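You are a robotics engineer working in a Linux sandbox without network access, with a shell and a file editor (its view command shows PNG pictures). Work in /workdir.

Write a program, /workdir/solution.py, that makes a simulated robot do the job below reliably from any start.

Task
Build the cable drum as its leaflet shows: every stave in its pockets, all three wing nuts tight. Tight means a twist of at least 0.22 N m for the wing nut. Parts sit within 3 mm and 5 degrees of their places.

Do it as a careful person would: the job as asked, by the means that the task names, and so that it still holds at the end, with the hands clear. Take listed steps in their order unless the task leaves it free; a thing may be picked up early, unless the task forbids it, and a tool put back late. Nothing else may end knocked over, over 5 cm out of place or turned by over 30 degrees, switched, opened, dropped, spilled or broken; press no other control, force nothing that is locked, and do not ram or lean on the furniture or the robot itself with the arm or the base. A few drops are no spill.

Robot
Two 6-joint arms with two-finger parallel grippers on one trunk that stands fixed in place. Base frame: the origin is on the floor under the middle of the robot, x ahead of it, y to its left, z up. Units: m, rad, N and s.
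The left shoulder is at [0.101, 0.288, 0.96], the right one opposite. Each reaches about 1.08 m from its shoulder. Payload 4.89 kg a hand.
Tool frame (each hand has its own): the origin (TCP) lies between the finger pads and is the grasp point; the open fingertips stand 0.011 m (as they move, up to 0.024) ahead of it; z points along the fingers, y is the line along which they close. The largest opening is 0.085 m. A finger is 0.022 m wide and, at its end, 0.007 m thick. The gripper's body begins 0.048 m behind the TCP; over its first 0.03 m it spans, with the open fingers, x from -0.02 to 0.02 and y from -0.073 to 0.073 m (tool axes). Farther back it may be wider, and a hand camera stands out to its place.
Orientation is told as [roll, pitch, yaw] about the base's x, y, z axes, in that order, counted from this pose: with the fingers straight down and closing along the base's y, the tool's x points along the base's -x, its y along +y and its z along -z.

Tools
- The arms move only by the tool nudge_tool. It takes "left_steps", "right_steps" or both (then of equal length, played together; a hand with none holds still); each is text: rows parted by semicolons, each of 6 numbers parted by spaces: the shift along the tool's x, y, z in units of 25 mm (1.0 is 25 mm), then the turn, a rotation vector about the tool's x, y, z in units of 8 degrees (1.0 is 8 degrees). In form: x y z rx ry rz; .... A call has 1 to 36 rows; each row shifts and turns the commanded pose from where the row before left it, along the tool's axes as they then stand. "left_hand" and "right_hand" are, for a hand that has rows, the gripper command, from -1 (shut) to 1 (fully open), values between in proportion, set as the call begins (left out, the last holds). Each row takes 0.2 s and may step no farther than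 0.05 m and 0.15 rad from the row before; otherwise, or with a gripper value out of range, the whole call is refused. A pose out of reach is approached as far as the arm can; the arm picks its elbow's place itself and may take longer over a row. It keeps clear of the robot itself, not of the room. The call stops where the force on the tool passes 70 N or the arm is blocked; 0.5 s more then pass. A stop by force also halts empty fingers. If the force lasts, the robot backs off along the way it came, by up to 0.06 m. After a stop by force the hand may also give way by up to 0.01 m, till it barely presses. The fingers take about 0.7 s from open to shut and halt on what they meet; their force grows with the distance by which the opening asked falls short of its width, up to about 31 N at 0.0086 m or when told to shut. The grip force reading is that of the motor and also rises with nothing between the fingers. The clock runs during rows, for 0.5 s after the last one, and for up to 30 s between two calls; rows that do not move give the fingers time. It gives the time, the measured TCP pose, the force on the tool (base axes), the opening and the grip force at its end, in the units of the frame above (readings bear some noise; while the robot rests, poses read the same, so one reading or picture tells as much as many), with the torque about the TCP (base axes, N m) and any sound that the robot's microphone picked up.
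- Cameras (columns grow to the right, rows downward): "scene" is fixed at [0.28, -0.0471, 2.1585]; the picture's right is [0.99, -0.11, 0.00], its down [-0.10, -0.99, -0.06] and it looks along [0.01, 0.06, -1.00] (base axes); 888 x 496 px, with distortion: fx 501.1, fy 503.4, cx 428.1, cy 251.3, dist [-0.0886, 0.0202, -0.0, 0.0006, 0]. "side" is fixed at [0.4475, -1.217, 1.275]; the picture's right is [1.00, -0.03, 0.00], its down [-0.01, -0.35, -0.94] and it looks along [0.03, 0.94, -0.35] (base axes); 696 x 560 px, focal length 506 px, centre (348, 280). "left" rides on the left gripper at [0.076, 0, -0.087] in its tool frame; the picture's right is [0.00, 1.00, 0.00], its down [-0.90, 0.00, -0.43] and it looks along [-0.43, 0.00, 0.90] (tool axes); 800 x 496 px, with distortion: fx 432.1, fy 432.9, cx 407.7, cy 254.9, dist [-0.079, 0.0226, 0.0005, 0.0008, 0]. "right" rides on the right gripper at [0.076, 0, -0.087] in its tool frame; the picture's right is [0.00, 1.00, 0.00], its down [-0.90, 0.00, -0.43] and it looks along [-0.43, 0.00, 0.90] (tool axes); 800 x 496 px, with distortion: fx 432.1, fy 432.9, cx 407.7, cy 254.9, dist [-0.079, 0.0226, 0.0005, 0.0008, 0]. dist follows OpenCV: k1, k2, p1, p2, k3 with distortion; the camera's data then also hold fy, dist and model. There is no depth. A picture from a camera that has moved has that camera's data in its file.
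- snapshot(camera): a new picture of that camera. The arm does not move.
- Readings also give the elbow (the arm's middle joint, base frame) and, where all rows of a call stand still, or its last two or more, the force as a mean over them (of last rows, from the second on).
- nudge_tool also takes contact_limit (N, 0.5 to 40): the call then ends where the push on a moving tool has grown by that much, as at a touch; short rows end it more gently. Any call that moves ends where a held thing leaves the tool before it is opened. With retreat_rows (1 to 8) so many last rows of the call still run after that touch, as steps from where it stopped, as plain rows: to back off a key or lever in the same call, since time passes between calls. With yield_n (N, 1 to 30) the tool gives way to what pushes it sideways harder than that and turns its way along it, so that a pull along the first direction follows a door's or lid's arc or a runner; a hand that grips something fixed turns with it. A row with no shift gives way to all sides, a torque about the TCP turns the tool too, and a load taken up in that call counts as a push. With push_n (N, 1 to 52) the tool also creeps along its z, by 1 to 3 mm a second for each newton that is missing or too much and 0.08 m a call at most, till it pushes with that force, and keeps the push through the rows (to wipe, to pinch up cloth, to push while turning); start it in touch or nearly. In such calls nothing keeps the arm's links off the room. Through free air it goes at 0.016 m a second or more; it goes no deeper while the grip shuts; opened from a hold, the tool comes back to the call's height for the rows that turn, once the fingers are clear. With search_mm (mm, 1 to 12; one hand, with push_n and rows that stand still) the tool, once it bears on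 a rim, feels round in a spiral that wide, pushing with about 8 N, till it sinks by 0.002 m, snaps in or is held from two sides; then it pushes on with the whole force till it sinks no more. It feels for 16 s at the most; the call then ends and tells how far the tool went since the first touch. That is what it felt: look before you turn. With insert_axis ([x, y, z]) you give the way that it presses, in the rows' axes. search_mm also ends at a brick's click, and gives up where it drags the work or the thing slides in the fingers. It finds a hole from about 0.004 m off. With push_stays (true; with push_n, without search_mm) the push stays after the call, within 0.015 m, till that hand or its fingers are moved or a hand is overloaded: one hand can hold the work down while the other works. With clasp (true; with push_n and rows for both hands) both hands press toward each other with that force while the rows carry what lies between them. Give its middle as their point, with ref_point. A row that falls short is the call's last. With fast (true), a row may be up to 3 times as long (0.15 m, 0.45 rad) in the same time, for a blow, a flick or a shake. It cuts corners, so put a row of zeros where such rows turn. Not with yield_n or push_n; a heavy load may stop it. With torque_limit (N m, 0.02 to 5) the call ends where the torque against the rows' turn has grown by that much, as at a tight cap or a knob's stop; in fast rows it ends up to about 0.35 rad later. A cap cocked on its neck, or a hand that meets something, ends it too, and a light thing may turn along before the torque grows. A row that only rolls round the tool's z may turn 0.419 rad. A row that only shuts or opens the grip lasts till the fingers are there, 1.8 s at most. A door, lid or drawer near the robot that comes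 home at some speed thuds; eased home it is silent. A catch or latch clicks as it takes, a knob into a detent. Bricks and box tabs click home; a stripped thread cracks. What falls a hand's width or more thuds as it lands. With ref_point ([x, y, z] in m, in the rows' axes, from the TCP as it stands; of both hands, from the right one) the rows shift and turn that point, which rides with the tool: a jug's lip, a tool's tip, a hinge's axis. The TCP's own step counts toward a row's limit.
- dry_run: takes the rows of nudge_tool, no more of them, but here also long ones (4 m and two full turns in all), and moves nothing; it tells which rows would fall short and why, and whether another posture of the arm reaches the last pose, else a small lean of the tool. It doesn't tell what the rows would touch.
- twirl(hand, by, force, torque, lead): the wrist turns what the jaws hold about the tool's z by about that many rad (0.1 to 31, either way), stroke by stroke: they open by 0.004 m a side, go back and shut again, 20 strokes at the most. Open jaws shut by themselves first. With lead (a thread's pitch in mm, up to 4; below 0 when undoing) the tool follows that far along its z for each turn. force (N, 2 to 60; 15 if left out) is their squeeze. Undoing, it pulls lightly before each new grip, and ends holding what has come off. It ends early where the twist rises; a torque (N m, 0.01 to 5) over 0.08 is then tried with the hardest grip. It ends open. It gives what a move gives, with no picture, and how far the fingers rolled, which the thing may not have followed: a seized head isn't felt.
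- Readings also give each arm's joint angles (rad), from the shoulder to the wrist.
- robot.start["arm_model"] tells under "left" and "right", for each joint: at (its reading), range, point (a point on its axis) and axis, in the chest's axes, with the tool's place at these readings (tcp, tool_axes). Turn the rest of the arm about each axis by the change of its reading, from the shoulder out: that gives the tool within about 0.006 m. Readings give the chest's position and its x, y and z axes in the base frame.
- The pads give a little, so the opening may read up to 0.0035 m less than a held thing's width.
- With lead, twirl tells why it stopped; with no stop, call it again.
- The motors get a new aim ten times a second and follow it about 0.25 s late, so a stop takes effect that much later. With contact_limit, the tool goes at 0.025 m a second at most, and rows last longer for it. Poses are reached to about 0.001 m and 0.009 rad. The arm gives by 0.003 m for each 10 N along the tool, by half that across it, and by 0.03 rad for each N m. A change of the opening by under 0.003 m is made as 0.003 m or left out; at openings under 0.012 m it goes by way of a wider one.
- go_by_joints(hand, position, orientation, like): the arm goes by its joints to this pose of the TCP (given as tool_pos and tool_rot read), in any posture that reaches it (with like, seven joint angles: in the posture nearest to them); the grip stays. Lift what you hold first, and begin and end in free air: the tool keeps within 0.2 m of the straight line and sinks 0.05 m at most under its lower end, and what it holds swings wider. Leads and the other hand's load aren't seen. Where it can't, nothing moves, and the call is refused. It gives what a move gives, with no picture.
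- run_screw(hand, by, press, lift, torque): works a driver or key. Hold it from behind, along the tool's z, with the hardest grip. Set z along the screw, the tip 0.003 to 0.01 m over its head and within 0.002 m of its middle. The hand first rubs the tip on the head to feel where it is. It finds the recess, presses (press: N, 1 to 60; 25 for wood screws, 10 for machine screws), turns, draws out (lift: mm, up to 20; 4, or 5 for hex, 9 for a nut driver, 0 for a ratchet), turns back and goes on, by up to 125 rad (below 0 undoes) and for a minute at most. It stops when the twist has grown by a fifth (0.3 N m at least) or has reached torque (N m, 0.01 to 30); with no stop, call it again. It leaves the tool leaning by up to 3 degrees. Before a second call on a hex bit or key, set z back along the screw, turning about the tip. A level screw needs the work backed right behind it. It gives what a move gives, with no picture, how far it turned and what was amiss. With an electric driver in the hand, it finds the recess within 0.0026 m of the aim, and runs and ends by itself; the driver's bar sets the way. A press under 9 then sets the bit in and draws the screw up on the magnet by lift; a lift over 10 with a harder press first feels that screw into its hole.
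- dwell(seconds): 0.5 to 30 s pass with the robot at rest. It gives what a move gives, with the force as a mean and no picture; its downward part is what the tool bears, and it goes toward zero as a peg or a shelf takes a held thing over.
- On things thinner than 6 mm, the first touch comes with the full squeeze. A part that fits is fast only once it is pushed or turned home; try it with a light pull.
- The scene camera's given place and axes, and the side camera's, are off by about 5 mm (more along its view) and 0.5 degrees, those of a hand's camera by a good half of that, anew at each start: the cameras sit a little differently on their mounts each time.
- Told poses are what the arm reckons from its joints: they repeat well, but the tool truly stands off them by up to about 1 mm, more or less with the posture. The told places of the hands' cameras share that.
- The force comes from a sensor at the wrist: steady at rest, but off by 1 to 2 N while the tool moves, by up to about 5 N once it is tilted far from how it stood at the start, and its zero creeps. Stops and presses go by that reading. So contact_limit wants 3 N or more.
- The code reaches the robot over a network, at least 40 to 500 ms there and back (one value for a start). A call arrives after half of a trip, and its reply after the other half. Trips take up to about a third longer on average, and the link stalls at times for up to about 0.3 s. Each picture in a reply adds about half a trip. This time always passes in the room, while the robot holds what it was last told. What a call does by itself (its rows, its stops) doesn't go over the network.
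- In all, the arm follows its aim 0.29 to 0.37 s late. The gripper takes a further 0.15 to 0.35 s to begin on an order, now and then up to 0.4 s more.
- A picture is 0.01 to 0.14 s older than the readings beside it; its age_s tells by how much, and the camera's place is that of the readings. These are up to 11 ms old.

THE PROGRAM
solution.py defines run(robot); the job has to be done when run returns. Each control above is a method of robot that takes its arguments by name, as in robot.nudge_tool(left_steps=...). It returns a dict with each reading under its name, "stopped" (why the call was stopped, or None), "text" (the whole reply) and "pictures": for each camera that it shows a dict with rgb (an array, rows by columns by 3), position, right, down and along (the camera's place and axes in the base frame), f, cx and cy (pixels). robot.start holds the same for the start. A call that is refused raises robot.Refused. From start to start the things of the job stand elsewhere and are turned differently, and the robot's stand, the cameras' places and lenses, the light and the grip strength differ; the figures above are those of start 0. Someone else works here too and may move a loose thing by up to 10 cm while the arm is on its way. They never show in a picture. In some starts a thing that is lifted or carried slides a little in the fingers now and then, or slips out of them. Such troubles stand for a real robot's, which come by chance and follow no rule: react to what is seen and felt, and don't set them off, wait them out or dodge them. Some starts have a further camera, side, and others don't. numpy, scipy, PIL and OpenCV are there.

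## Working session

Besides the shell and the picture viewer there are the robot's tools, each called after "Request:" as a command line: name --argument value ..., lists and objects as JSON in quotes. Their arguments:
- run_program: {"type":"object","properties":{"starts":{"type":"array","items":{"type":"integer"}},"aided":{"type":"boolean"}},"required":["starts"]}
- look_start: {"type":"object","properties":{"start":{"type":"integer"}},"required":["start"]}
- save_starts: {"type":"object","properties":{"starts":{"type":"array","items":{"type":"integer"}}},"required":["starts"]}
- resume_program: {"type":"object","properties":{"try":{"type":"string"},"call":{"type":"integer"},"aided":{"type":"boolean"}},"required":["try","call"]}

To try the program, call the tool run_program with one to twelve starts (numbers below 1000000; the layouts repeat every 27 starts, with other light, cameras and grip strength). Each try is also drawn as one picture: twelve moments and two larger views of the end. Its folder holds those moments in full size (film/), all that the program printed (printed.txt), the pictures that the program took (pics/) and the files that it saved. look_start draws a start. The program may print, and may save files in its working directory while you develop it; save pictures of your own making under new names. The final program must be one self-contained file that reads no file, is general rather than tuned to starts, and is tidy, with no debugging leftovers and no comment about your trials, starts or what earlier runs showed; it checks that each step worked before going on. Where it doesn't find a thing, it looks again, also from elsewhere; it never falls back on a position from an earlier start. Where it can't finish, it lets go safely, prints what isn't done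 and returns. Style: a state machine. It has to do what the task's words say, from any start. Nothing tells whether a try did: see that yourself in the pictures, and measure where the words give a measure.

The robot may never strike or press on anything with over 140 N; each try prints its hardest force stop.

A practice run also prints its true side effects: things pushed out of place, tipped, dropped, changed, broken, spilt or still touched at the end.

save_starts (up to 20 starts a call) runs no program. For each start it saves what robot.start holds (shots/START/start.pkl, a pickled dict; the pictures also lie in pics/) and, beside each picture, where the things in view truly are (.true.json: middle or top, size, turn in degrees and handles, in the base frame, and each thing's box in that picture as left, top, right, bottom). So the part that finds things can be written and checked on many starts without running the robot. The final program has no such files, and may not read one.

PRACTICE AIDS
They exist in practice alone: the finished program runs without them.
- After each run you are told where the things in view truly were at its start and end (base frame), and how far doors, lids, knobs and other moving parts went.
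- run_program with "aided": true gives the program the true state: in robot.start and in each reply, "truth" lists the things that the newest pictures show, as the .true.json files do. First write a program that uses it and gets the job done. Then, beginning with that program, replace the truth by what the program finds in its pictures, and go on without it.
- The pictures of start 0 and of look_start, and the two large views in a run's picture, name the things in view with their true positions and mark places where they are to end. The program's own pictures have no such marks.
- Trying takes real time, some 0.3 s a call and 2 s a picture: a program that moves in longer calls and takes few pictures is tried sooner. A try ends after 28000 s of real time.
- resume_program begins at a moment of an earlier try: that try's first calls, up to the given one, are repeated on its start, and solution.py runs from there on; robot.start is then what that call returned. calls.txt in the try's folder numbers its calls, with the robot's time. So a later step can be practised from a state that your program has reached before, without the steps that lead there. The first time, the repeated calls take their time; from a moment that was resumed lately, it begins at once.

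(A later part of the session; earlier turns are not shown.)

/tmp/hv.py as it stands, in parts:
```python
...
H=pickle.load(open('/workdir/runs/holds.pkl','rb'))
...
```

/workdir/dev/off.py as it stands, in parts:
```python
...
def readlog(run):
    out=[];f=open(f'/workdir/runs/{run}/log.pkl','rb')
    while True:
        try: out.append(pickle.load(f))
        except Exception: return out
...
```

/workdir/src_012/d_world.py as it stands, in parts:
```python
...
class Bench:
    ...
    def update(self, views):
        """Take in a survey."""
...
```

```bash
cd /workdir; cat src/g_job.py; cat dev/harness.py dev/cfg.py dev/build.py
```

```text
# ---------------------------------------------------------------- the job
class State(Enum):
    SURVEY = auto()
    CHOOSE = auto()
    STAGE = auto()
    MOVE_BASE = auto()
    SET_STAVE = auto()
    SET_COVER = auto()
    SET_WASHER = auto()
    START_NUT = auto()
    TIGHTEN_NUT = auto()
    INSPECT = auto()
    RECOVER = auto()
    FINISH = auto()
    END = auto()


PARK = {side: Pose(flip @ (0.48, -0.42, 1.06), DOWN) for side, flip in MIRROR.items()}
# Where the hands look from: x, y, z, then heading and tilt in degrees. The rounds take turns.
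ROUNDS = [{"right": [(0.68, -0.14, 1.08, 0, 0), (0.8, -0.2, 1.08, 0, 8), (0.68, -0.4, 1.08, 0, 0)],
           "left": [(0.68, 0.4, 1.08, 0, 0), (0.86, 0.36, 1.08, 0, 8), (0.82, 0.12, 1.08, 0, 15), (0.68, 0.12, 1.08, 0, 0)]},
          {"right": [(0.74, -0.46, 1.06, 20, 5), (0.86, -0.3, 1.06, 20, 15), (0.8, -0.06, 1.06, 10, 18), (0.64, -0.24, 1.06, 0, 0)],
           "left": [(0.74, 0.46, 1.06, -20, 5), (0.92, 0.3, 1.06, 0, 22), (0.76, 0.02, 1.06, -10, 10), (0.62, 0.24, 1.06, 0, 0)]}]
TIGHT = 0.3                     # N m; the task asks for 0.22
MOST_TROUBLES, MOST_STEPS = 14, 220


class Job:
    def __init__(self, robot):
        readings = dict(robot.start)
        self.robot = robot
        self.arms = {side: Arm(robot, side, readings) for side in MIRROR}
        self.bench = Bench()
        self.transfer = None
        self.surveys = self.troubles = self.steps = 0
        self.done = False

    def step(self, state):
        self.steps += 1
        try:
            return getattr(self, state.name.lower())()
        except (Trouble, self.robot.Refused) as trouble:
            print(f"{state.name}: {trouble}")
            self.troubles += 1
            if state is State.FINISH:
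                return State.END
            return State.RECOVER if self.troubles <= MOST_TROUBLES else State.FINISH

    # ------------------------------------------------------------ shared actions
    def travel(self, arm, goal, opening=None):
        hang = arm.pose.p[2] - Part(arm.load.part.kind, arm.carried).corners[:, 2].min() if arm.load else 0
        arm.travel(goal, PARK[arm.side].p[2] if self.bench.z is None else self.bench.height_for(hang), opening)

    def park(self, arm):
        if apart(arm.pose.p, PARK[arm.side].p) > 0.06:
            self.travel(arm, PARK[arm.side])

    def use(self, side):
        """This arm, with the other one out of its way."""
        for arm in self.arms.values():
            if arm.side != side:
                self.park(arm)
        return self.arms[side]

    def take(self, transfer):
        """Look at the part from just above, close on it and lift it clear."""
        side, part, grasp, _ = transfer
        arm = self.use(side)
        self.travel(arm, hover(side, grasp.tool), grasp.opening)
        before, part.pose = Part(part.kind, part.pose), self.bench.refit(part, arm.look())
        turn = Rotation.from_matrix(part.pose.R @ before.pose.R.T).as_rotvec()[2]
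        tool = Pose(part.middle, rz(turn)) @ grasp.tool.moved(-before.middle)
        arm.lower(tool)
        arm.grip(0)
        if not arm.holds(grasp.width):
            raise Trouble(f"the fingers missed the {part.kind}")
        held = tool.inv() @ part.pose
        held.p[::2] = (arm.pose.inv() @ part.pose).p[::2]
        arm.load = Load(part, held, grasp.width, part.pose)
        if part in self.bench.loose:
            self.bench.loose.remove(part)
        arm.rise()
        return arm

    def feel_round(self, arm, goal, entry, force, spacing):
        """Lower the load toward its place again and again, keeping near where it sank most; yields how high it stops."""
        shifts, best, lowest = [ORIGIN, *ring(6) * spacing, *ring(12) * 2 * spacing], ORIGIN, np.inf
        for _ in range(14):
            shift = shifts.pop(np.argmin(apart(shifts, best) + 0.1 * apart(shifts, ORIGIN)))
            height = arm.touch_down(goal.moved(shift), entry, force)
            yield height
            if height < lowest - 0.0006:
                best, lowest = shift, height

    def seat(self, arm, goal, entry, force, spacing):
        if not any(height < 0.0035 for height in self.feel_round(arm, goal, entry, force, spacing)):
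            raise Trouble(f"the {arm.load.part.kind} does not go into its place")

    def set_down(self, arm, goal):
        """Put the load on the bench or into the rack."""
        part = arm.load.part
        self.travel(arm, hover(arm.side, arm.aim(goal)))
        arm.check_load(arm.look())
        arm.move(drawn_in(arm.side, arm.aim(goal).raised(0.012)), step=0.015)
        arm.feel(arm.aim(goal).raised(-0.003), 5)
        if arm.carried.p[2] > goal.p[2] + 0.005:
            raise Trouble(f"something is in the way of the {part.kind}")
        part.pose = Pose([*arm.carried.p[:2], goal.p[2]], goal.R)
        if part is not self.bench.cover:
            self.bench.loose.append(part)
        arm.move(arm.pose.raised(0.0005))
        arm.let_go()

    def feel_bench(self):
        """Touch the mat with the fingertips to learn its height."""
        side = sides_by_distance(self.bench.rack.middle)[0]
        terrain = Terrain(self.bench)
        for spot in terrain.spots(side, self.bench.base.middle, 0.01):
            tool = Pose(spot + EZ * fingertip(0.02), DOWN)
            if terrain.admits(side, tool, 0.02, MARGINS[0]):
                arm = self.use(side)
                self.travel(arm, tool.raised(0.02), 0.02)
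                touched = arm.feel(tool.raised(-0.01), 4, 0.002)
                z = arm.pose.p[2] - fingertip(arm.reading("width"))
                arm.move(hover(side, arm.pose))
                if touched and abs(z - spot[2]) < 0.006:
                    self.bench.z, self.bench.z_felt = z, True
                    return
        raise Trouble("the bench top could not be felt")

    # ------------------------------------------------------------ states
    def survey(self):
        vantages, views = ROUNDS[self.surveys % len(ROUNDS)], []
        self.surveys += 1
        for side in vantages:
            arm, shots = self.use(side), []
            for x, y, z, yaw, tilt in vantages[side]:
                self.travel(arm, drawn_in(side, Pose((x, y, z), facing(deg(yaw), deg(tilt)))), OPEN)
                shots.append(arm.shoot())
            if arm.mount is None:
                arm.calibrate([shot[0] for shot in shots])
            views += map(arm.view, shots)
        self.bench.update(views)
        if not self.bench.z_felt:
            self.feel_bench()
            self.bench.update(views)
        return State.CHOOSE

    def choose(self):
        """The next step in the leaflet's order."""
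        bench = self.bench
        if self.steps > MOST_STEPS:
            return State.FINISH
        if not bench.filled:
            site = building_site(bench)
            if self.plan_clearing(bench.base.middle if site is None else site):
                return State.STAGE
            if site is not None:
                return State.MOVE_BASE
        if len(bench.filled) < len(POCKETS):
            return self.fetch("stave", State.SET_STAVE)
        if not bench.covered:
            self.transfer = plan_pick(bench, [bench.cover], self.arms)
            if self.transfer is None:
                raise Trouble("no hand can get at the top flange")
            return State.SET_COVER
        if len(bench.washered) < len(BOLTS):
            return self.fetch("washer", State.SET_WASHER)
        if bench.nutted - bench.tight:
            return State.TIGHTEN_NUT
        if len(bench.nutted) < len(BOLTS):
            return self.fetch("nut", State.START_NUT)
        return State.INSPECT

    def plan_clearing(self, site):
        """Plan to move a small part out of the base's way, or from where the drum would shut it in."""
        track_of_base = np.linspace(self.bench.base.middle, site, 12)
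        reserved = [cylinder(FLANGE_R, 0, COVER_H, site)] + [cylinder(FLANGE_R + 0.01, -FLANGE_T, 0, p) for p in track_of_base]
        for part in sorted(self.bench.spare("washer", "nut"), key=lambda p: apart(p.middle, site)):
            near = apart(part.middle, site) < FLANGE_R + (0.05 if part.kind == "washer" else 0.075)
            if near or apart(track_of_base, part.middle).min() < FLANGE_R + 0.032 < apart(self.bench.base.middle, part.middle) + 0.002:
                self.transfer = plan_staging(self.bench, part, reserved)
                if self.transfer:
                    return True
        return False

    def fetch(self, kind, then):
        """Plan to pick a part of this kind, or first to bring one to where it can be picked."""
        parts = sorted(self.bench.spare(kind), key=lambda p: distance_from(sides_by_distance(p.middle)[0], p.middle))
        self.transfer = plan_pick(self.bench, parts, self.arms)
        if self.transfer:
            return then
        for part in parts:
            self.transfer = plan_staging(self.bench, part)
            if self.transfer:
                return State.STAGE
        raise Trouble(f"no {kind} is in sight and in reach")

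    def stage(self):
        self.set_down(self.take(self.transfer), self.transfer.goal)
        return State.CHOOSE

    def move_base(self):
        """Drag the base by one of its bolts."""
        bench = self.bench
        site = building_site(bench)
        side, bolt, R = plan_drag(bench, site)
        arm = self.use(side)

        def tool_at(base):
            return Pose(base(bolt + EZ * (BOLT_H - 0.022)) - R[:, 2] * 0.002, R)

        self.travel(arm, drawn_in(side, tool_at(bench.base.pose).raised(0.07)), 0.034)
        bench.refit_base([arm.look()])
        arm.lower(tool_at(bench.base.pose))
        arm.grip(0)
        if not arm.holds(2 * BOLT_R):
            raise Trouble("the fingers missed the bolt")
        path = drag_path(bench.base.pose, bolt, site)
        if arm.play([tool_at(pose).at_height(arm.pose.p[2]) for pose in path[1:] + path[-1:]]) or not arm.holds(2 * BOLT_R):
            raise Trouble("the base flange did not follow")
        arm.grip(0.034)
        arm.move(arm.pose.raised(0.09))
        views = [arm.look()]
        guesses = around(path[-1], (0, 0.021, 0.003), (1, 0.021, 0.003), (5, deg(16), deg(2)))
        bench.base.pose = best_guess(views, BASE, guesses, 0.003, 60)
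        bench.refit_base(views)
        return State.CHOOSE

    def set_stave(self):
        """Staves go in side by side round the ring, with the camera on the side that is still open."""
        bench = self.bench
        side = self.transfer.side
        first = min(range(9), key=lambda i: abs(wrap(heading(bench.pocket(i).p - bench.base.middle) + np.pi / 2)))
        index = next((i for i in range(9) if i not in bench.filled and (i - 1) % 9 in bench.filled), first)
        arm = self.take(self.transfer)

        def goal():
            return bench.pocket(index).spun(flip)

        def cost(turn):
            tool = arm.aim(bench.pocket(index).spun(turn))
            ahead = tool.R[:, 0] @ bench.pocket(index).R[:, 0] > 0
            return (abs(posture(side, tool).roll) > ROLL_LIMIT - 0.1, not ahead)

        flip = min(angles(2), key=cost)
        self.travel(arm, drawn_in(side, arm.aim(goal().at_height(bench.height_for(STAVE_L) - STAVE_L / 2))))
        view = arm.look()
        arm.check_load(view)
        bench.refit_base([view], [Part("stave", arm.carried)])
        arm.move(arm.aim(goal().raised(0.013)), step=0.03)
        self.seat(arm, goal(), 0.013, 8, 0.0015)
        bench.filled.add(index)
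        arm.let_go(0.01)
        return State.CHOOSE

    def set_cover(self):
        bench = self.bench
        arm = self.use(self.transfer.side)
        self.travel(arm, Pose(bench.base.middle, DOWN).at_height(bench.height_for()), OPEN)
        bench.refit_bolts([arm.look()])
        self.take(self.transfer)
        goal = min((bench.base.pose.spun(a).raised(COVER_H) for a in angles(3)), key=arm.carried.angle_to)
        entry = BOLT_OUT + FLANGE_T + 0.004
        self.travel(arm, arm.aim(goal.raised(entry + 0.012)))
        arm.check_load(arm.look())
        self.seat(arm, goal, entry, 10, 0.0016)
        arm.let_go(0.016)
        bench.covered = True
        bench.move_drum(bench.base.pose)
        self.travel(arm, Pose(bench.base.middle + EX * 0.02, DOWN).at_height(bench.height_for()), OPEN)
        bench.refit_drum(arm.look())
        return State.CHOOSE

    def over_bolt(self, arm, index, spins):
        """Hold the load over a bolt in the first of these turns that the wrist allows; gives the load's pose on the top flange."""
        bench = self.bench
        over = BOLT_OUT + 0.03
        spin = next(a for a in spins if reachable(arm.side, arm.aim(bench.on_bolt(index, over).spun(a))))
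        self.travel(arm, arm.aim(bench.on_bolt(index, over).spun(spin)))
        view = arm.look()
        arm.check_load(view)
        view = view.behind(solids_of([Part(arm.load.part.kind, arm.carried)]), 1)
        return bench.find_bolt(index, view).spun(spin)

    def set_washer(self):
        """The fingers close along the rim, clear of the bush."""
        bench = self.bench
        index = min(set(range(3)) - bench.washered)
        arm = self.take(self.transfer)
        camera = (arm.load.held.inv().R)[:, 0]
        inward = heading(-BOLTS[index]) - heading(camera)
        goal = self.over_bolt(arm, index, inward + deg([0, 25, -25, 50, -50]))
        self.seat(arm, goal, BOLT_OUT + 0.003, 5, 0.0015)
        bench.washered.add(index)
        arm.let_go(0.01)
        return State.CHOOSE

    def start_nut(self):
        """Feel for where the nut sinks onto the bolt's tip, and give it its first turn."""
        bench = self.bench
        index = min(set(range(3)) - bench.nutted)
        arm = self.take(self.transfer)
        spins = sorted(angles(48), key=lambda a: abs(posture(arm.side, arm.aim(bench.on_bolt(index).spun(a))).roll + ROLL_LIMIT - 0.2))
        on_tip = self.over_bolt(arm, index, spins).raised(BOLT_OUT)
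        astray = arm.touch_down(on_tip.moved(on_tip.R[:, 0] * 0.0035), 0.003, 4)
        if abs(astray) > 0.0025 or not any(height < astray - 0.0016 for height in self.feel_round(arm, on_tip, 0.003, 4, 0.0011)):
            raise Trouble("the nut does not sink onto the bolt")
        nut = Pose(arm.carried.p, on_tip.R).raised(-0.0006)
        turns = np.arange(0, ROLL_LIMIT - 0.15 - arm.roll, 0.135)
        if arm.play([arm.aim(nut.spun(-a).raised(-a * PITCH / (2 * np.pi))) for a in turns], torque_limit=0.15):
            raise Trouble("the nut jams on the bolt")
        bench.nutted.add(index)
        arm.let_go(0.01)
        return State.CHOOSE

    def tighten_nut(self):
        """Half turns by the wing tips, with the fingertips just over the bush, until the twist is reached."""
        bench = self.bench
        index = min(bench.nutted - bench.tight)
        place = bench.on_bolt(index, BUSH_H + 0.0035 + fingertip(NUT_SPAN))
        arm = self.use(min(MIRROR, key=lambda side: apart(self.arms[side].pose.p, place.p)))
        opening = NUT_SPAN + 0.01
        if apart(arm.pose.p, place.p) > 0.01:
            self.travel(arm, Pose(place.p, DOWN).raised(HOVER), opening)
        nut = bench.find_nut(index, arm.look())
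        tools = [Pose([*nut.p[:2], place.p[2]], facing(nut.yaw + np.pi / 2 + a)) for a in angles(2)]
        tool = min(tools, key=lambda t: abs(posture(arm.side, t).roll - (ROLL_LIMIT - 0.15 - 1.5 * np.pi)))
        arm.move(tool.at_height(arm.pose.p[2]))
        arm.lower(tool)
        stroke = ROLL_LIMIT - 0.15 - arm.roll
        for _ in range(18):
            idle = arm.twist
            resisted = arm.turn(stroke, 0, torque_limit=TIGHT - 0.05)
            if not arm.holds(NUT_SPAN):
                raise Trouble("the fingers slipped off the wings")
            while resisted and arm.twist - idle < TIGHT and arm.roll < ROLL_LIMIT - 0.15 and arm.holds(NUT_SPAN):
                arm.turn(0.15)
            if arm.twist - idle >= TIGHT:
                break
            stroke = ROLL_LIMIT - 0.15 - arm.roll + np.pi
            arm.turn(-np.pi, opening)
            arm.settle(Pose(tool.p, facing(arm.pose.yaw + np.pi)), 0.0006)
        else:
            raise Trouble("the nut does not get tight")
        arm.let_go(0.01)
        if bench.find_nut(index, arm.look()).p[2] > bench.on_bolt(index, WASHER_T).p[2] + 0.003:
            raise Trouble("the nut is tight before it is down")
        bench.tight.add(index)
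        return State.CHOOSE

    def inspect(self):
        self.done = True
        return State.FINISH

    def recover(self):
        """Put back what a hand still holds, get clear and look at everything anew."""
        for arm in self.arms.values():
            if arm.load and arm.holds(arm.load.width):
                arm.rise()
                self.set_down(arm, arm.load.origin)
            elif self.bench.z and arm.pose.p[2] < self.bench.height_for() - 0.01:
                arm.let_go()
            arm.load = None
        return State.SURVEY

    def finish(self):
        for arm in self.arms.values():
            self.park(arm)
        bench = self.bench
        print("The drum is built." if self.done else
              f"Not done: {9 - len(bench.filled)} staves, {1 - bench.covered} top flange, {3 - len(bench.washered)} washers "
              f"and {3 - len(bench.nutted)} nuts are not in place; {3 - len(bench.tight)} nuts are not tight.")
        return State.END


def run(robot):
    job, state = Job(robot), State.SURVEY
    while state is not State.END:
        state = job.step(state)


# ======== development harness
import pickle as _pk, os as _os, time as _time, json as _json, sys as _sys, traceback as _tb
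np.set_printoptions(precision=4, suppress=True, linewidth=200)
def show(p): return (p.p*1000).round(1),np.degrees(Rotation.from_matrix(p.R).as_euler('xyz')).round(1)
class Logged:
    def __init__(s, robot):
        s._r=robot; s.start=robot.start; s.n=0; s.last=robot.start; s.Refused=robot.Refused; s.pics=0
        s.f=open('log.pkl','wb'); _pk.dump(('start',{},{k:v for k,v in robot.start.items() if k!='pictures'}),s.f); s.f.flush()
    def __getattr__(s, name):
        def f(**k):
            r=getattr(s._r,name)(**k); s.n+=1
            q=dict(r); q['pictures']={c:{a:b for a,b in p.items() if a!='rgb'} for c,p in (r.get('pictures') or {}).items()}
            _pk.dump((name,k,q),s.f); s.f.flush(); s.last=r
            return r
        return f
def tell(a,tag=''):
    r=a.readings;h=a.side
    print(tag,(a.pose.p*1000).round(1),r[h+'_tool_rot'],'F',r[h+'_contact_force'],'T',r[h+'_wrist_torque'],'w',r[h+'_width'],r[h+'_finger_force'],'t',r['clock'],str(r['stopped'])[:60])
_DBG=None
def dbg(*a): print(*a,file=_DBG or _sys.stdout,flush=True)
def _plain(x):
    if isinstance(x,Pose): return ('#pose',x.p,x.R)
    if isinstance(x,Part): return ('#part',x.kind,_plain(x.pose))
    if isinstance(x,list): return [_plain(v) for v in x]
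    return x
def _unplain(x):
    if isinstance(x,tuple) and x[0]=='#pose': return Pose(x[1],x[2])
    if isinstance(x,tuple) and x[0]=='#part': return Part(x[1],_unplain(x[2]))
    if isinstance(x,list): return [_unplain(v) for v in x]
    return x
def save_job(job,state,name):
    import gzip
    d=dict(state=state.name,bench={k:_plain(v) for k,v in job.bench.__dict__.items()},arms={h:(_plain(a.mount),a.balance) for h,a in job.arms.items()},
           readings={k:v for k,v in job.arms['left'].readings.items() if k!='pictures'},job={k:v for k,v in job.__dict__.items() if isinstance(v,(int,bool))})
    _pk.dump(d,gzip.open(name,'wb',1))
def load_job(job,name):
    import gzip
    d=_pk.load(gzip.open(name,'rb'))
    job.bench.__dict__.update({k:_unplain(v) for k,v in d['bench'].items()});job.__dict__.update(d['job'])
    for h,(m,b) in d['arms'].items(): job.arms[h].mount,job.arms[h].balance=_unplain(m),b
    job.arms['left'].readings.update(d['readings'])
    return State[d['state']]
def _wrap(owner,name,after):
    f=getattr(owner,name) if owner else globals()[name]
    def g(*a,**k):
        r=f(*a,**k);after(r,*a,**k);return r
    if owner: setattr(owner,name,g)
    else: globals()[name]=g
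def instrument(robot):
    n=lambda:f'[{robot.n}]'
    _wrap(None,'track',lambda r,views,shape,pose,*a,**k:dbg('    ',n(),'track',_sys._getframe(2).f_code.co_name,'d',((r.pose.p-pose.p)*1000).round(1),'ang %.1f'%np.degrees(r.pose.angle_to(pose)),'sup %.2f'%r.support,r.count))
    _wrap(Arm,'check_load',lambda r,a,v:dbg('    ',n(),'held',*show(a.load.held)))
    _wrap(Arm,'feel',lambda r,a,g,*x:dbg('    ',n(),'feel',r,'off',((a.pose.p-g.p)*1000).round(1),'F',a.reading('contact_force'),'w',a.reading('width'),'load',(a.carried.p*1000).round(1) if a.load else ''))
    _wrap(Arm,'turn',lambda r,a,ang,op=None,**k:dbg('    ',n(),'turn %.2f'%ang,r,'roll %.2f twist %.2f'%(a.roll,a.twist),'F',a.reading('contact_force'),'w',a.reading('width'),(a.pose.p*1000).round(1)) if ang>0 else None)
    _wrap(Bench,'move_drum',lambda r,b,p:dbg('    ',n(),'drum',*show(b.base.pose)))
    _wrap(Bench,'refit',lambda r,b,p,v:dbg('    ',n(),'refit',p.kind,'moved',((r.p-p.pose.p)*1000).round(1),'to',*show(r)))
    _wrap(Bench,'find_nut',lambda r,b,i,v:dbg('    ',n(),'nut on bolt',((r.p-b.on_bolt(i,WASHER_T).p)*1000).round(1),show(r)[1]))
    _wrap(Bench,'find_bolt',lambda r,b,i,v:dbg('    ',n(),'tip',((r.p-b.on_bolt(i).p)*1000).round(1)))
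    _wrap(Bench,'update',lambda r,b,v:dbg('    ',n(),'z %.1f'%(b.z*1000),*[f"\n        {p.kind} {show(Pose(p.middle,p.pose.R))}" for p in b.parts() if p.kind!='stave' or not p.upright],'\n        staves',len(b.spare('stave')),b.filled))
def run(robot):
    global _DBG
    _DBG=open('debug.txt','w')
    robot=Logged(robot);instrument(robot)
    job,state=Job(robot),State.SURVEY
    if robot.start.get('clock',1)>0.5: state=load_job(job,'/workdir/runs/'+RESUME[min(RESUME,key=lambda t:abs(t-robot.start['clock']))])
    t0=_time.time()
    while state is not State.END and not STOP(job,state):
        if state in(State.CHOOSE,State.SURVEY): save_job(job,state,f'state_{robot.n}.gz')
        else:
            t=job.transfer
            dbg(f'[{robot.n}]',state.name,'t',job.arms['left'].readings['clock'],'real %d'%(_time.time()-t0),*((t.side,t.part.kind,show(t.part.pose)[0],'grasp',*show(t.grasp.tool),*(('goal',*show(t.goal)) if t.goal else ())) if t and state.name in('STAGE','SET_STAVE','SET_COVER','SET_WASHER','START_NUT') else ()))
        k=job.troubles
        import io,contextlib
        o=io.StringIO()
        try:
            with contextlib.redirect_stdout(o): state=job.step(state)
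        except Exception:
            dbg(_tb.format_exc());print(_tb.format_exc()[-900:]);break
        if o.getvalue(): dbg('!!',f'[{robot.n}]',o.getvalue().strip());print(f'[{robot.n}]',o.getvalue().strip()[:200])
    print('t',job.arms['left'].readings['clock'],'real %d'%(_time.time()-t0))
RESUME={}
def STOP(job,state): return job.troubles>5
import sys,glob
s=''.join(open(f).read() for f in sorted(glob.glob('/workdir/src/*.py')))
if len(sys.argv)>1:
    s+=open('/workdir/dev/harness.py').read()
    for f in sys.argv[1:]: s+='\n'+open(f).read()
open('/workdir/solution.py','w').write(s)
compile(s,'solution.py','exec');print(len(s.splitlines()),'lines')
```

```bash
cd /workdir; cat dev/off.py dev/fake.py dev/holds.py; cat /tmp/hv.py /tmp/cal.py; ls runs shots | head -100
```

```text
import pickle,glob,json,time,sys,os
for _f in sorted(glob.glob('/workdir/src/*.py')): exec(compile(open(_f).read(),_f,'exec'))
np.set_printoptions(precision=4,suppress=True,linewidth=200)
def toolpose(l,h): return Pose(l[h+'_tool_pos'],Rotation.from_euler('xyz',l[h+'_tool_rot']).as_matrix()@DOWN)
_M={}
def startinfo(s,h):
    if (s,h) not in _M:
        d=pickle.load(open(f'/workdir/shots/{s}/start.pkl','rb'));_M[s,h]=find_mount([d['pictures'][h]]),find_balance([d['pictures'][h]])
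    return _M[s,h]
def old(f,h,s=0):
    d=pickle.load(open('/workdir/runs/'+f+'.pkl','rb'));m,c=startinfo(s,h);v=View(d['pic'],toolpose(d['last'],h),m,d['last'][h+'_width'],c);v.width=d['last'][h+'_width'];return v
def show(p): return (p.p*1000).round(2),np.degrees(Rotation.from_matrix(p.R).as_euler('xyz')).round(2)
def overlay(v,items,crop=None,sc=2,ch=None,label=None):
    im=np.clip(v.rgb,0,255).astype(np.uint8)[:,:,::-1].copy();im=(255*(im/255.)**0.75).astype(np.uint8)
    if ch: x=v.images[ch];im=np.dstack([np.clip(x*255 if ch.startswith('is_') else x*2.5+100,0,255).astype(np.uint8)]*3)
    im[v.shown==0,2]=np.minimum(im[v.shown==0,2].astype(int)+25,255)
    im=cv2.resize(im,None,fx=sc,fy=sc,interpolation=cv2.INTER_CUBIC if sc>=1 else cv2.INTER_AREA)
    for shape,pose in items:
        e=shape.edges(v,pose)
        if len(e):
          for q in v.project(pose(e[:,0])): cv2.circle(im,tuple(np.round(((q+.5)*sc-.5)*8).astype(int)),8,(255,0,255),-1,shift=3)
    if crop is not None: x0,y0,x1,y1=[max(0,int(c*sc)) for c in crop];im=im[y0:y1,x0:x1].copy()
    if label is not None: cv2.putText(im,str(label),(3,14),0,0.5,(0,255,255),1)
    return im
def grid(ims,cols,name='a'):
    H=max(i.shape[0] for i in ims);W=max(i.shape[1] for i in ims)
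    ims=[cv2.copyMakeBorder(i,0,H-i.shape[0],0,W-i.shape[1],0) for i in ims]
    while len(ims)%cols:ims.append(ims[0]*0)
    cv2.imwrite(f'/workdir/v/{name}.png',np.vstack([np.hstack(ims[k:k+cols]) for k in range(0,len(ims),cols)]))
def readlog(run):
    out=[];f=open(f'/workdir/runs/{run}/log.pkl','rb')
    while True:
        try: out.append(pickle.load(f))
        except Exception: return out
def shots_of(run):
    log=readlog(run);rd=dict(log[0][2]);files=sorted(glob.glob(f'/workdir/runs/{run}/pics/*.png'),key=lambda f:int(os.path.basename(f).split('_')[0]))
    files=[f for f in files if not os.path.basename(f).startswith('000')];out=[]
    for i,(n,a,r) in enumerate(log[1:]):
        if n=='snapshot':
            if len(out)>=len(files):break
            h=a['camera'];out.append(dict(side=h,pic=dict(r['pictures'][h]),file=files[len(out)],tool=toolpose(rd,h),width=rd[h+'_width'],call=i+1,clock=rd['clock'],truth=r.get('truth')))
        elif n!='note': rd.update(r)
    return out
def pic_of(s): s['pic']['rgb']=cv2.imread(s['file'])[:,:,::-1];return s['pic']
def cal_of(run,S):
    f=f'/workdir/runs/{run}/cal.pkl'
    if os.path.exists(f): return {h:(Pose(*m),b) for h,(m,b) in pickle.load(open(f,'rb')).items()}
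    c={}
    for h in('left','right'):
        ps=[pic_of(s) for s in [s for s in S if s['side']==h and s['width']>0.084][:3]]
        c[h]=(find_mount(ps),find_balance(ps)) if ps else startinfo(int(run.split('start')[1]),h)
    pickle.dump({h:((m.p,m.R),b) for h,(m,b) in c.items()},open(f,'wb'));return c
def views_of(run,which=None):
    S=shots_of(run);c=cal_of(run,S);vs=[]
    for k,s in enumerate(S):
        if which is not None and not(which(s) if callable(which) else s['call'] in which):continue
        v=View(pic_of(s),s['tool'],c[s['side']][0],s['width'],c[s['side']][1]);v.__dict__.update({k:s[k] for k in('side','tool','width','call','clock','truth')});vs.append(v)
    return vs
def truth_of(s):
    T={}
    for f in glob.glob(f'/workdir/shots/{s%27}/pics/*.true.json'):
        d=json.load(open(f));d=d if isinstance(d,list) else d.get('things',d)
        for t in d: T[t['name'],tuple(t['centre'])]=t
    return list(T.values())
import gzip
_h=open('/workdir/dev/harness.py').read();exec(_h[_h.index('def _plain'):_h.index('def save_job')])
def bench_at(run,call):
    k=max(c for c in (int(f.split('_')[-1][:-3]) for f in glob.glob(f'/workdir/runs/{run}/state_*.gz')) if c<=call)
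    b=Bench();b.__dict__.update({k:_unplain(v) for k,v in pickle.load(gzip.open(f'/workdir/runs/{run}/state_{k}.gz','rb'))['bench'].items()});return b
def true_of(v,name): return [t for t in v.truth or [] if name in t['name']]
exec(open('/workdir/dev/off.py').read())
import gzip,traceback
_h=open('/workdir/dev/harness.py').read();exec(_h[_h.index('def _plain'):_h.index('def save_job')])
def surveyed(s,fresh=False):
    f=f'/workdir/runs/009_start{s}/bench.gz';b=Bench()
    if fresh or not os.path.exists(f):
        b.update(views_of(f'009_start{s}'));pickle.dump({k:_plain(v) for k,v in b.__dict__.items()},gzip.open(f,'wb',1))
    b.__dict__.update({k:_unplain(v) for k,v in pickle.load(gzip.open(f,'rb')).items()});b.z_felt=True
    return b
class Fake:
    class Refused(Exception):pass
    def __init__(s):
        s.start={};s.t=0;s.P={};s.job=None;s.warn={};s.state=None
        for h in MIRROR:s.set(h,Pose(MIRROR[h]@(0.53,-0.4,1.05),DOWN));s.start[h+'_width']=OPEN;s.start[h+'_wrist_torque']=np.zeros(3)
    def set(s,h,p):
        s.P[h]=p;s.start[h+'_tool_pos']=p.p;s.start[h+'_tool_rot']=Rotation.from_matrix(p.R@DOWN).as_euler('xyz')
    def nudge_tool(s,**k):
        h='left' if 'left_steps' in k else 'right';p=s.P[h];rows=np.array([[float(x) for x in r.split()] for r in k[h+'_steps'].split(';')])
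        if h+'_hand' in k:
            w=(k[h+'_hand']+1)/2*OPEN;s.start[h+'_width']=w if w>0 else (s.job.transfer.grasp.width if s.state.name in('STAGE','SET_STAVE','SET_COVER','SET_WASHER','START_NUT') else 0.038 if s.state.name=='TIGHTEN_NUT' else 0.008);s.t+=0.7
        T=s.terrain
        for r in rows:
            d,a=r[:3]*0.025,r[3:]*deg(8)
            assert np.linalg.norm(d)<=0.05 and (np.linalg.norm(a)<=0.15 or np.abs(r[:5]).max()<1e-9 and abs(a[2])<0.419),r
            p=p@Pose(d,rot(a));q=posture(h,p)
            if q.stretch>0.814 or abs(q.roll)>3.0 or not 0.4<q.bend<2.75 or not -1.3<q.pitch<1.0: s.warn[s.job.steps,s.state.name,'reach']=np.round(q[:4],3)
            if T and not T.clears(h,p.raised(0.004),s.start[h+'_width'],0.0015): s.warn[s.job.steps,s.state.name,'hit']=p.p.round(3)
        s.t+=0.2*len(rows)+0.8;s.set(h,p);s.start['stopped']=None;s.start['clock']=s.t
        return s.start
Arm.look=lambda a:None
Arm.check_load=lambda a,v:None
def _feel(a,goal,force,step=0.003):
    if step==0.005: a.play(a.line(a.pose,goal,step));return False
    if step==0.002:
        a.n=getattr(a,'n',0)+1;goal=goal.raised(0.006 if a.n%2 else 0.0035)
    else: goal=goal.raised(0.0055 if force!=5 or a.load and a.pose.p[2]>0.85 else 0.003)
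    a.play(a.line(a.pose,goal,step));return True
Arm.feel=_feel
Bench.refit=lambda b,p,v:p.pose
Bench.refit_base=lambda b,*a:None
Bench.refit_bolts=Bench.refit_drum=lambda b,*a:None
Bench.find_bolt=lambda b,i,v:b.on_bolt(i)
View.behind_=View.behind
class NoView:
    def behind(s,*a):return s
Arm.look=lambda a:NoView()
def _tn(j): j.bench.tight|=j.bench.nutted;j.robot.t+=80;return State.CHOOSE
Job.tighten_nut=_tn
_bg=best_guess
def best_guess(views,shape,guesses,*a): return guesses[len(guesses)//2] if isinstance(views[0],NoView) else _bg(views,shape,guesses,*a)
def play(b,verbose=True):
    r=Fake();j=Job(r);r.job=j;j.bench=b;state=State.CHOOSE;out=[];t0=time.time()
    while state is not State.END:
        r.state=state;t=j.transfer
        r.terrain=None if state in(State.CHOOSE,) else Terrain(b,b.base if state is State.MOVE_BASE else t.part if t else None)
        if state is State.RECOVER: out.append('FAIL');break
        if state is State.STAGE:
            pl=t.goal@t.part.pose.inv()@t.grasp.tool
            out.append(f"{t.side[0]}:{t.part.kind}({t.part.middle[0]*1000:.0f},{t.part.middle[1]*1000:.0f})t{np.degrees(np.arcsin(-t.grasp.tool.R[2,0])):.0f}>({t.goal.p[0]*1000:.0f},{t.goal.p[1]*1000:.0f})t{np.degrees(np.arcsin(-pl.R[2,0])):.0f}{'U' if t.goal.lean<0.3 else 'L'}")
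        elif state is State.MOVE_BASE: out.append('BASE>%s'%(building_site(b)[:2]*1000).round())
        elif state in(State.SET_COVER,State.SET_WASHER,State.START_NUT): out.append(t.side[0]+':'+state.name.split('_')[1])
        state=j.step(state)
    print(' '.join(out),'t %.0f real %.0f'%(r.t,time.time()-t0),r.warn or '')
if __name__=='__main__':
    for s in map(int,sys.argv[1:]):
        b=surveyed(s);print('== start',s,'z',round(b.z,4),'rack',*show(b.rack.pose),[len(b.spare(k)) for k in('stave','washer','nut')],'table',PLAN.xy[b.table].min(0),PLAN.xy[b.table].max(0))
        try: play(b)
        except Exception: traceback.print_exc()
exec(open('/workdir/dev/off.py').read())
import re
NAME={'stave':'drum stave','washer':'thick washer','nut':'wing nut','cover':'bushed drum flange'}
def holds(run):
    """in-hand looks: call, kind, prior held (from the grip), grip call, truth at look and before the grip"""
    log=readlog(run);rd=dict(log[0][2]);st=[dict(rd)]
    for n,a,r in log[1:]:
        if n!='snapshot': rd.update(r)
        st.append(dict(rd))
    out=[];cur=None
    for l in open(f'/workdir/runs/{run}/debug.txt'):
        m=re.match(r'\s+\[(\d+)\] refit (\w+) moved \[(.*?)\] to \[(.*?)\] \[(.*?)\]',l)
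        if m:
            c=int(m[1]);h=log[c][1]['camera']
            pose=Pose(np.array(m[4].split(),float)/1000,Rotation.from_euler('xyz',np.array(m[5].split(),float),degrees=True).as_matrix())
            g=next((i for i in range(c,min(c+9,len(log))) if log[i][1].get(h+'_hand')==-1),None)
            cur=None if g is None else dict(kind=m[2],rest=pose,refit=c,grip=g,side=h,tool0=toolpose(st[g],h),t0=st[g]['clock'],truth0=log[c][2].get('truth'))
        m=re.match(r'\s+\[(\d+)\] held \[(.*?)\] \[(.*?)\]',l)
        if m and cur:
            c=int(m[1]);d=dict(cur);d.update(call=c,tool=toolpose(st[c],cur['side']),t=st[c]['clock'],truth=log[c][2].get('truth'),run=run,width=st[c][cur['side']+'_width'],
               found=Pose(np.array(m[2].split(),float)/1000,Rotation.from_euler('xyz',np.array(m[3].split(),float),degrees=True).as_matrix()))
            d['held0']=d['tool0'].inv()@d['rest']
            mid=Part(d['kind'],d['rest']).middle;now=Part(d['kind'],d['tool']@d['held0']).middle
            near=lambda T,p:min([t for t in T or [] if t['name']==NAME[d['kind']]],key=lambda t:np.linalg.norm(np.array(t['centre'])-p),default=None)
            d['a'],d['b']=near(d['truth0'],mid),near(d['truth'],now)
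            out.append(d)
    return out
def slide(d):
    a,b=d['a'],d['b']
    if not a or not b: return None
    s=(d['tool'].inv()(b['centre'])-d['tool0'].inv()(a['centre']))*1000
    R=d['tool'].R@d['tool0'].R.T
    return s,np.degrees(wrap(deg(b['yaw']-a['yaw'])-heading(R@outward(deg(a['yaw'])))+deg(a['yaw']),np.pi)),b['tilt']
if __name__=='__main__':
  for run in sys.argv[1:]:
    H=holds(run);n=0
    for d in H:
        r=slide(d)
        if r is None: continue
        s,yaw,tilt=r
        if np.abs(s).max()>1.6 or abs(yaw)>2 and d['kind']!='washer' and d['a']['tilt']==0 or (tilt>2 and d['a']['tilt']==0):
            n+=1;print(run,d['call'],d['kind'],'dt %.1f'%(d['t']-d['t0']),'slide',s.round(1),'yaw %.1f'%yaw,'tilt',tilt,'| found',((d['found'].p-d['held0'].p)*1000).round(1),np.degrees(Rotation.from_matrix(d['found'].R@d['held0'].R.T).as_rotvec()).round(1))
    print(run,n,'of',len(H))
exec(open('/workdir/dev/off.py').read())
H=pickle.load(open('/workdir/runs/holds.pkl','rb'))
def hview(d):
    pic=dict(d['pic']);pic['rgb']=cv2.imread(d['file'])[:,:,::-1]
    return View(pic,Pose(*d['tool']),Pose(*d['mount']),d['width'],d['bal'])
exec(open('dev/off.py').read())
from scipy.optimize import least_squares
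def truepose(v,name):
    t=true_of(v,name)
    if not t: return None
    t=t[0]
    if name=='bolted': return Pose([*t['centre'][:2],0.755],rz(deg(t['yaw']+90)))
    return Pose([*t['centre'][:2],0.783],rz(deg(t['yaw']+90)))
for s in map(int,sys.argv[1:]):
    run=f'009_start{s}'
    V=views_of(run);S=shots_of(run);cal=cal_of(run,S)
    for h in('left','right'):
        vs=[v for v in V if v.side==h and v.width>0.084][:4]
        m0=cal[h][0];f0=vs[0].focal.copy()
        T=truth_of(s);b=[t for t in T if 'bolted' in t['name']][0]
        base=Pose([*b['centre'][:2],0.755],rz(deg(b['yaw']+90)))
        res=[]
        for mode in('mount','focal'):
            x=np.zeros(10)
            def setv(x):
                m=m0.nudged(x[:6])
                for v in vs: v.camera=v.tool@m;v.focal=f0*(1+(x[9] if mode=='focal' else 0))
                return base.nudged(np.array([x[6],x[7],0,0,0,x[8]]))
            for reach in(8,4,2,2):
                p=setv(x);seen=[(v,seek(v,BASE,p,reach),0) for v in vs]
                sh=[v.shown for v in vs]
                for v in vs: v.shown=np.ones_like(v.shown)
                seen+=[(v,seek(v,FINGERS,v.tool,2),1) for v in vs]
                for v,q in zip(vs,sh): v.shown=q
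                def r(x):
                    p=setv(x);return np.concatenate([((v.project((v.tool if k else p)(a))-q)*n).sum(1) for v,(a,q,n,_),k in seen]+[x[9:]*10])
                o=least_squares(r,x,loss='cauchy',f_scale=reach/4,x_scale=0.001);x=o.x
            e=r(x);res.append(f"{mode}: d {(x[:3]*1000).round(1)} r {np.degrees(x[3:6]).round(2)} base {(x[6:8]*1000).round(1)} f {x[9]*100:.2f}% in {np.mean(abs(e)<0.5):.2f}")
        print(s,h[0],'m0',((CAMERA.inv()@m0).p*1000).round(1),np.degrees(Rotation.from_matrix((CAMERA.inv()@m0).R).as_rotvec()).round(2),*res,sep=' | ')
runs:
003_start0
004_start0
005_start0
005_start17
006_start0
007_start0
008_start0
009_start1
009_start10
009_start11
009_start12
009_start2
009_start3
009_start4
009_start5
009_start6
009_start7
009_start8
009_start9
010_start1
010_start2
010_start6
010_start9
011_start2
012_start10
012_start11
012_start12
012_start3
012_start4
012_start5
012_start7
012_start8
holds.pkl

shots:
0
1
10
11
12
13
14
15
16
17
18
19
2
20
21
22
23
24
25
26
27
28
3
4
5
54
6
7
8
9
```

```bash
cd /workdir; cat > /tmp/t1.py <<'E'
exec(open('/tmp/hv.py').read())
print(H[0].keys())
from collections import Counter
print(Counter(d['kind'] for d in H))
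for i,d in enumerate(H):
    s=d['slide']
    if s is None: print(i,d['run'],d['call'],d['kind'],'none');continue
    if np.abs(s[0]).max()>1.6 or abs(s[1])>2 and d['kind']!='washer' or s[2]>2: print(i,d['run'],d['call'],d['kind'],s[0].round(1),round(s[1],1),s[2],d['width'])
E
python3 /tmp/t1.py
```

```text
dict_keys(['run', 'call', 'kind', 'held', 'tool', 'mount', 'bal', 'width', 'file', 'pic', 'slide'])
Counter({'stave': 118, 'nut': 24, 'washer': 21, 'cover': 8})
0 010_start1 127 stave [ 1.1  0.1 10.1] -0.4 0 0.012
29 012_start3 26 nut [0.7 1.2 1.6] 1.6 0 0.0381
31 012_start3 60 stave [-1.2 -1.6 -0.2] 0.1 0 0.0121
36 012_start3 126 stave [-2.6  0.6 -0. ] -0.4 0 0.0121
44 012_start3 267 washer [ 2.2  1.5 -0. ] -0.4 0 0.0275
45 012_start3 281 nut [-1.7 -1.7 -0.1] -0.0 1 0.0376
46 012_start3 336 nut none
48 012_start4 54 stave [-0.3  0.4  4.3] 0.1 0 0.012
49 012_start4 112 stave [-0.5 -0.8  4.5] -0.2 1 0.012
51 012_start4 159 stave [-0.2  0.7  7.1] 0.6 0 0.012
52 012_start4 221 stave [-1.6  0.6  6.4] 0.5 2 0.012
53 012_start4 226 stave [-2.  -0.1  5.3] 0.5 3 0.012
54 012_start4 231 stave [-1.7 -0.5  5.4] 0.5 2 0.012
55 012_start4 236 stave [-2.2 -0.1  5.9] 0.5 2 0.012
61 012_start4 324 stave [ 0.5 -0.4  2.7] 0.2 0 0.012
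64 012_start5 28 nut [ 0.8 -0.4  0.7] -1.9 91 0.0192
71 012_start5 166 stave [-0.3 -0.2  5.1] 0.0 0 0.012
72 012_start5 171 stave [0.3 0.  5.1] 0.3 1 0.012
73 012_start5 176 stave [-0.4 -0.4  5.6] 0.3 1 0.012
79 012_start7 26 nut none
92 012_start8 60 nut none
110 012_start8 345 nut none
128 012_start10 231 washer [-1.7  0.9  0.5] 9.8 0 0.026
129 012_start10 243 nut [ 1.1  0.5 -0.5] 0.7 90 0.0381
130 012_start10 277 nut [-0.2  0.4  0.1] 1.3 29 0.0381
141 012_start11 196 cover [-0.7 -0.7  0.1] 7.5 1 0.0367
142 012_start11 252 cover [-0.1  0.5 -0.8] 6.7 0 0.0367
147 012_start11 350 nut none
148 012_start11 363 nut none
150 012_start11 426 nut [ 0.3  1.2 -2.1] -0.0 8 0.0371
151 012_start11 438 nut [-0.3  0.1 -2.2] -0.1 8 0.0371
157 012_start12 65 stave [0.3 0.4 4.9] 0.0 0 0.012
158 012_start12 112 stave [-0.2  0.9  4. ] -0.0 1 0.012
163 012_start12 194 stave [-0.1 -0.1  3.6] -0.8 0 0.012
164 012_start12 241 stave [ 0.5 -0.1  2.4] -0.7 0 0.012
167 012_start12 295 stave [-0.1 -0.8  4.3] 0.3 0 0.012
168 012_start12 347 stave [-0.3 -0.5  8.5] -0.1 1 0.012
169 012_start12 352 stave [0.8 0.  9.2] -0.0 1 0.012
170 012_start12 357 stave [-1.1 -0.2  6.9] -0.0 3 0.012
```

```bash
cd /workdir; for r in runs/012_start* runs/010_start*; do echo "== $r"; cat $r/printed.txt | cut -c1-200; done
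```

```text
== runs/012_start10
[27] MOVE_BASE: the base flange is not where it was
[252] STAGE: the fingers missed the nut
[344] TIGHTEN_NUT: the fingers slipped off the wings
[364] SURVEY: a flange is not in sight
[382] TIGHTEN_NUT: no nut is seen on the bolt
[400] SURVEY: a flange is not in sight
t 820.5 real 1441
== runs/012_start11
[77] SET_STAVE: the stave has slipped
[249] SET_COVER: the cover does not go into its place
[435] START_NUT: the nut jams on the bolt
[576] The drum is built.
t 1134.5 real 2144
== runs/012_start12
[108] SET_STAVE: the stave does not go into its place
[238] SET_STAVE: the stave does not go into its place
[344] SET_STAVE: the stave does not go into its place
[349] RECOVER: something is in the way of the stave
[354] RECOVER: something is in the way of the stave
[359] RECOVER: something is in the way of the stave
t 639.5 real 1004
== runs/012_start3
[186] SET_COVER: the top flange does not sit on the drum
[203] SURVEY: a flange is not in sight
[343] STAGE: the nut is not where it was
[363] SURVEY: a flange is not in sight
[381] STAGE: the nut is not where it was
[401] SURVEY: a flange is not in sight
t 778.0 real 1295
== runs/012_start4
[108] SET_STAVE: the stave does not go into its place
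[218] SET_STAVE: the stave does not go into its place
[223] RECOVER: something is in the way of the stave
[228] RECOVER: something is in the way of the stave
[233] RECOVER: something is in the way of the stave
[365] SET_COVER: the cover has slipped
t 605.0 real 1006
== runs/012_start5
[163] SET_STAVE: the stave does not go into its place
[168] RECOVER: something is in the way of the stave
[173] RECOVER: something is in the way of the stave
[279] SET_WASHER: the washer has slipped
[300] SET_WASHER: the washer has slipped
[320] SURVEY: a flange is not in sight
t 574.8 real 904
== runs/012_start7
[60] SET_STAVE: the base flange is not where it was
[96] SET_STAVE: the base flange is not where it was
[129] SET_STAVE: the base flange is not where it was
[165] SET_STAVE: the base flange is not where it was
[171] RECOVER: something is in the way of the stave
[203] SET_STAVE: the base flange is not where it was
t 474.9 real 746
== runs/012_start8
[34] STAGE: the nut is not where it was
[300] SET_WASHER: the bolt is not where it was
[408] START_NUT: the nut jams on the bolt
[434] SURVEY: a flange is not in sight
[505] TIGHTEN_NUT: no nut is seen on the bolt
[523] SURVEY: a flange is not in sight
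t 1089.1 real 1838
== runs/010_start1
[28] STAGE: the nut has slipped
[52] STAGE: the nut has slipped
[101] SET_STAVE: the stave has slipped
[140] SET_STAVE: the stave is not where it was
t 290.4 real 580
== runs/010_start2
[166] SET_COVER: the base flange is not where it was
[186] SET_COVER: the base flange is not where it was
[204] SET_COVER: the base flange is not where it was
[224] SET_COVER: the base flange is not where it was
t 458.0 real 968
== runs/010_start6
[277] SET_COVER: the cover does not go into its place
[304] SET_COVER: the base flange is not where it was
[322] SET_COVER: the base flange is not where it was
[342] SET_COVER: the base flange is not where it was
t 686.4 real 1431
== runs/010_start9
[154] SET_COVER: the base flange is not where it was
[174] SET_COVER: the base flange is not where it was
[192] SET_COVER: the base flange is not where it was
[212] SET_COVER: the base flange is not where it was
t 477.6 real 985
```

```bash
cd /workdir; cat > /tmp/t2.py <<'E'
exec(open('/workdir/dev/off.py').read())
import re
for run in sorted(os.listdir('runs')):
    if not run[:3] in('010','011','012'):continue
    log=readlog(run);rd=dict(log[0][2]);st=[dict(rd)]
    for n,a,r in log[1:]:
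        if n!='snapshot': rd.update(r)
        st.append(dict(rd))
    for l in open(f'runs/{run}/printed.txt'):
        m=re.match(r'\[(\d+)\] (\w+): the (\w+) has slipped',l)
        if m:
            c=int(m[1]);a=log[c][1];h='left' if 'left_steps' in a else 'right'
            g=max(i for i in range(c) if log[i][1].get(h+'_hand')==-1)
            print(run,l.strip(),'grip at',g,st[g][h+'_tool_pos'],'t %.1f'%(st[c]['clock']-st[g]['clock']),'now',st[c][h+'_tool_pos'],'w',st[c][h+'_width'],'rows',a[h+'_steps'].count(';')+1)
            print('     ',str(log[c][2]['stopped'])[:250], '| sound:',re.findall(r'(?i)sound[^\n]*',log[c][2]['text']))
E
python3 /tmp/t2.py
```

```text
010_start1 [28] STAGE: the nut has slipped grip at 25 [0.6211, -0.0337, 0.7634] t 10.3 now [0.6296, -0.2714, 0.7758] w 0.0 rows 4
      stopped in row 4 (right hand): the held thing left the tool; the commanded pose is now the measured one | sound: []
010_start1 [52] STAGE: the nut has slipped grip at 51 [0.7258, 0.0991, 0.7661] t 1.8 now [0.7257, 0.0988, 0.8113] w 0.0 rows 5
      stopped in row 5 (left hand): the held thing left the tool; the commanded pose is now the measured one | sound: []
010_start1 [101] SET_STAVE: the stave has slipped grip at 99 [0.8203, 0.3061, 0.8452] t 5.4 now [0.7369, -0.0282, 0.9857] w 0.0 rows 17
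      stopped in row 14 (left hand): the held thing left the tool; the commanded pose is now the measured one | sound: []
011_start2 [305] STAGE: the washer has slipped grip at 303 [1.0617, 0.3176, 0.7674] t 3.7 now [1.0473, 0.3185, 0.9338] w 0.0 rows 15
      stopped in row 4 (left hand): the held thing left the tool; the commanded pose is now the measured one | sound: []
012_start11 [77] SET_STAVE: the stave has slipped grip at 76 [0.8746, 0.4058, 0.8449] t 1.6 now [0.8745, 0.406, 0.8898] w 0.0 rows 5
      stopped in row 5 (left hand): the held thing left the tool; the commanded pose is now the measured one | sound: []
012_start4 [365] SET_COVER: the cover has slipped grip at 364 [0.8106, -0.3549, 0.8073] t 1.8 now [0.8104, -0.3547, 0.8521] w 0.0 rows 5
      stopped in row 5 (right hand): the held thing left the tool; the commanded pose is now the measured one | sound: []
012_start5 [279] SET_WASHER: the washer has slipped grip at 277 [0.7622, 0.3698, 0.765] t 3.1 now [0.7612, 0.3695, 0.9367] w 0.0 rows 17
      stopped in row 4 (left hand): the held thing left the tool; the commanded pose is now the measured one | sound: []
012_start5 [300] SET_WASHER: the washer has slipped grip at 299 [0.7623, 0.3701, 0.7645] t 1.4 now [0.7614, 0.3707, 0.8095] w 0.0 rows 5
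      stopped in row 5 (left hand): the held thing left the tool; the commanded pose is now the measured one | sound: []
```

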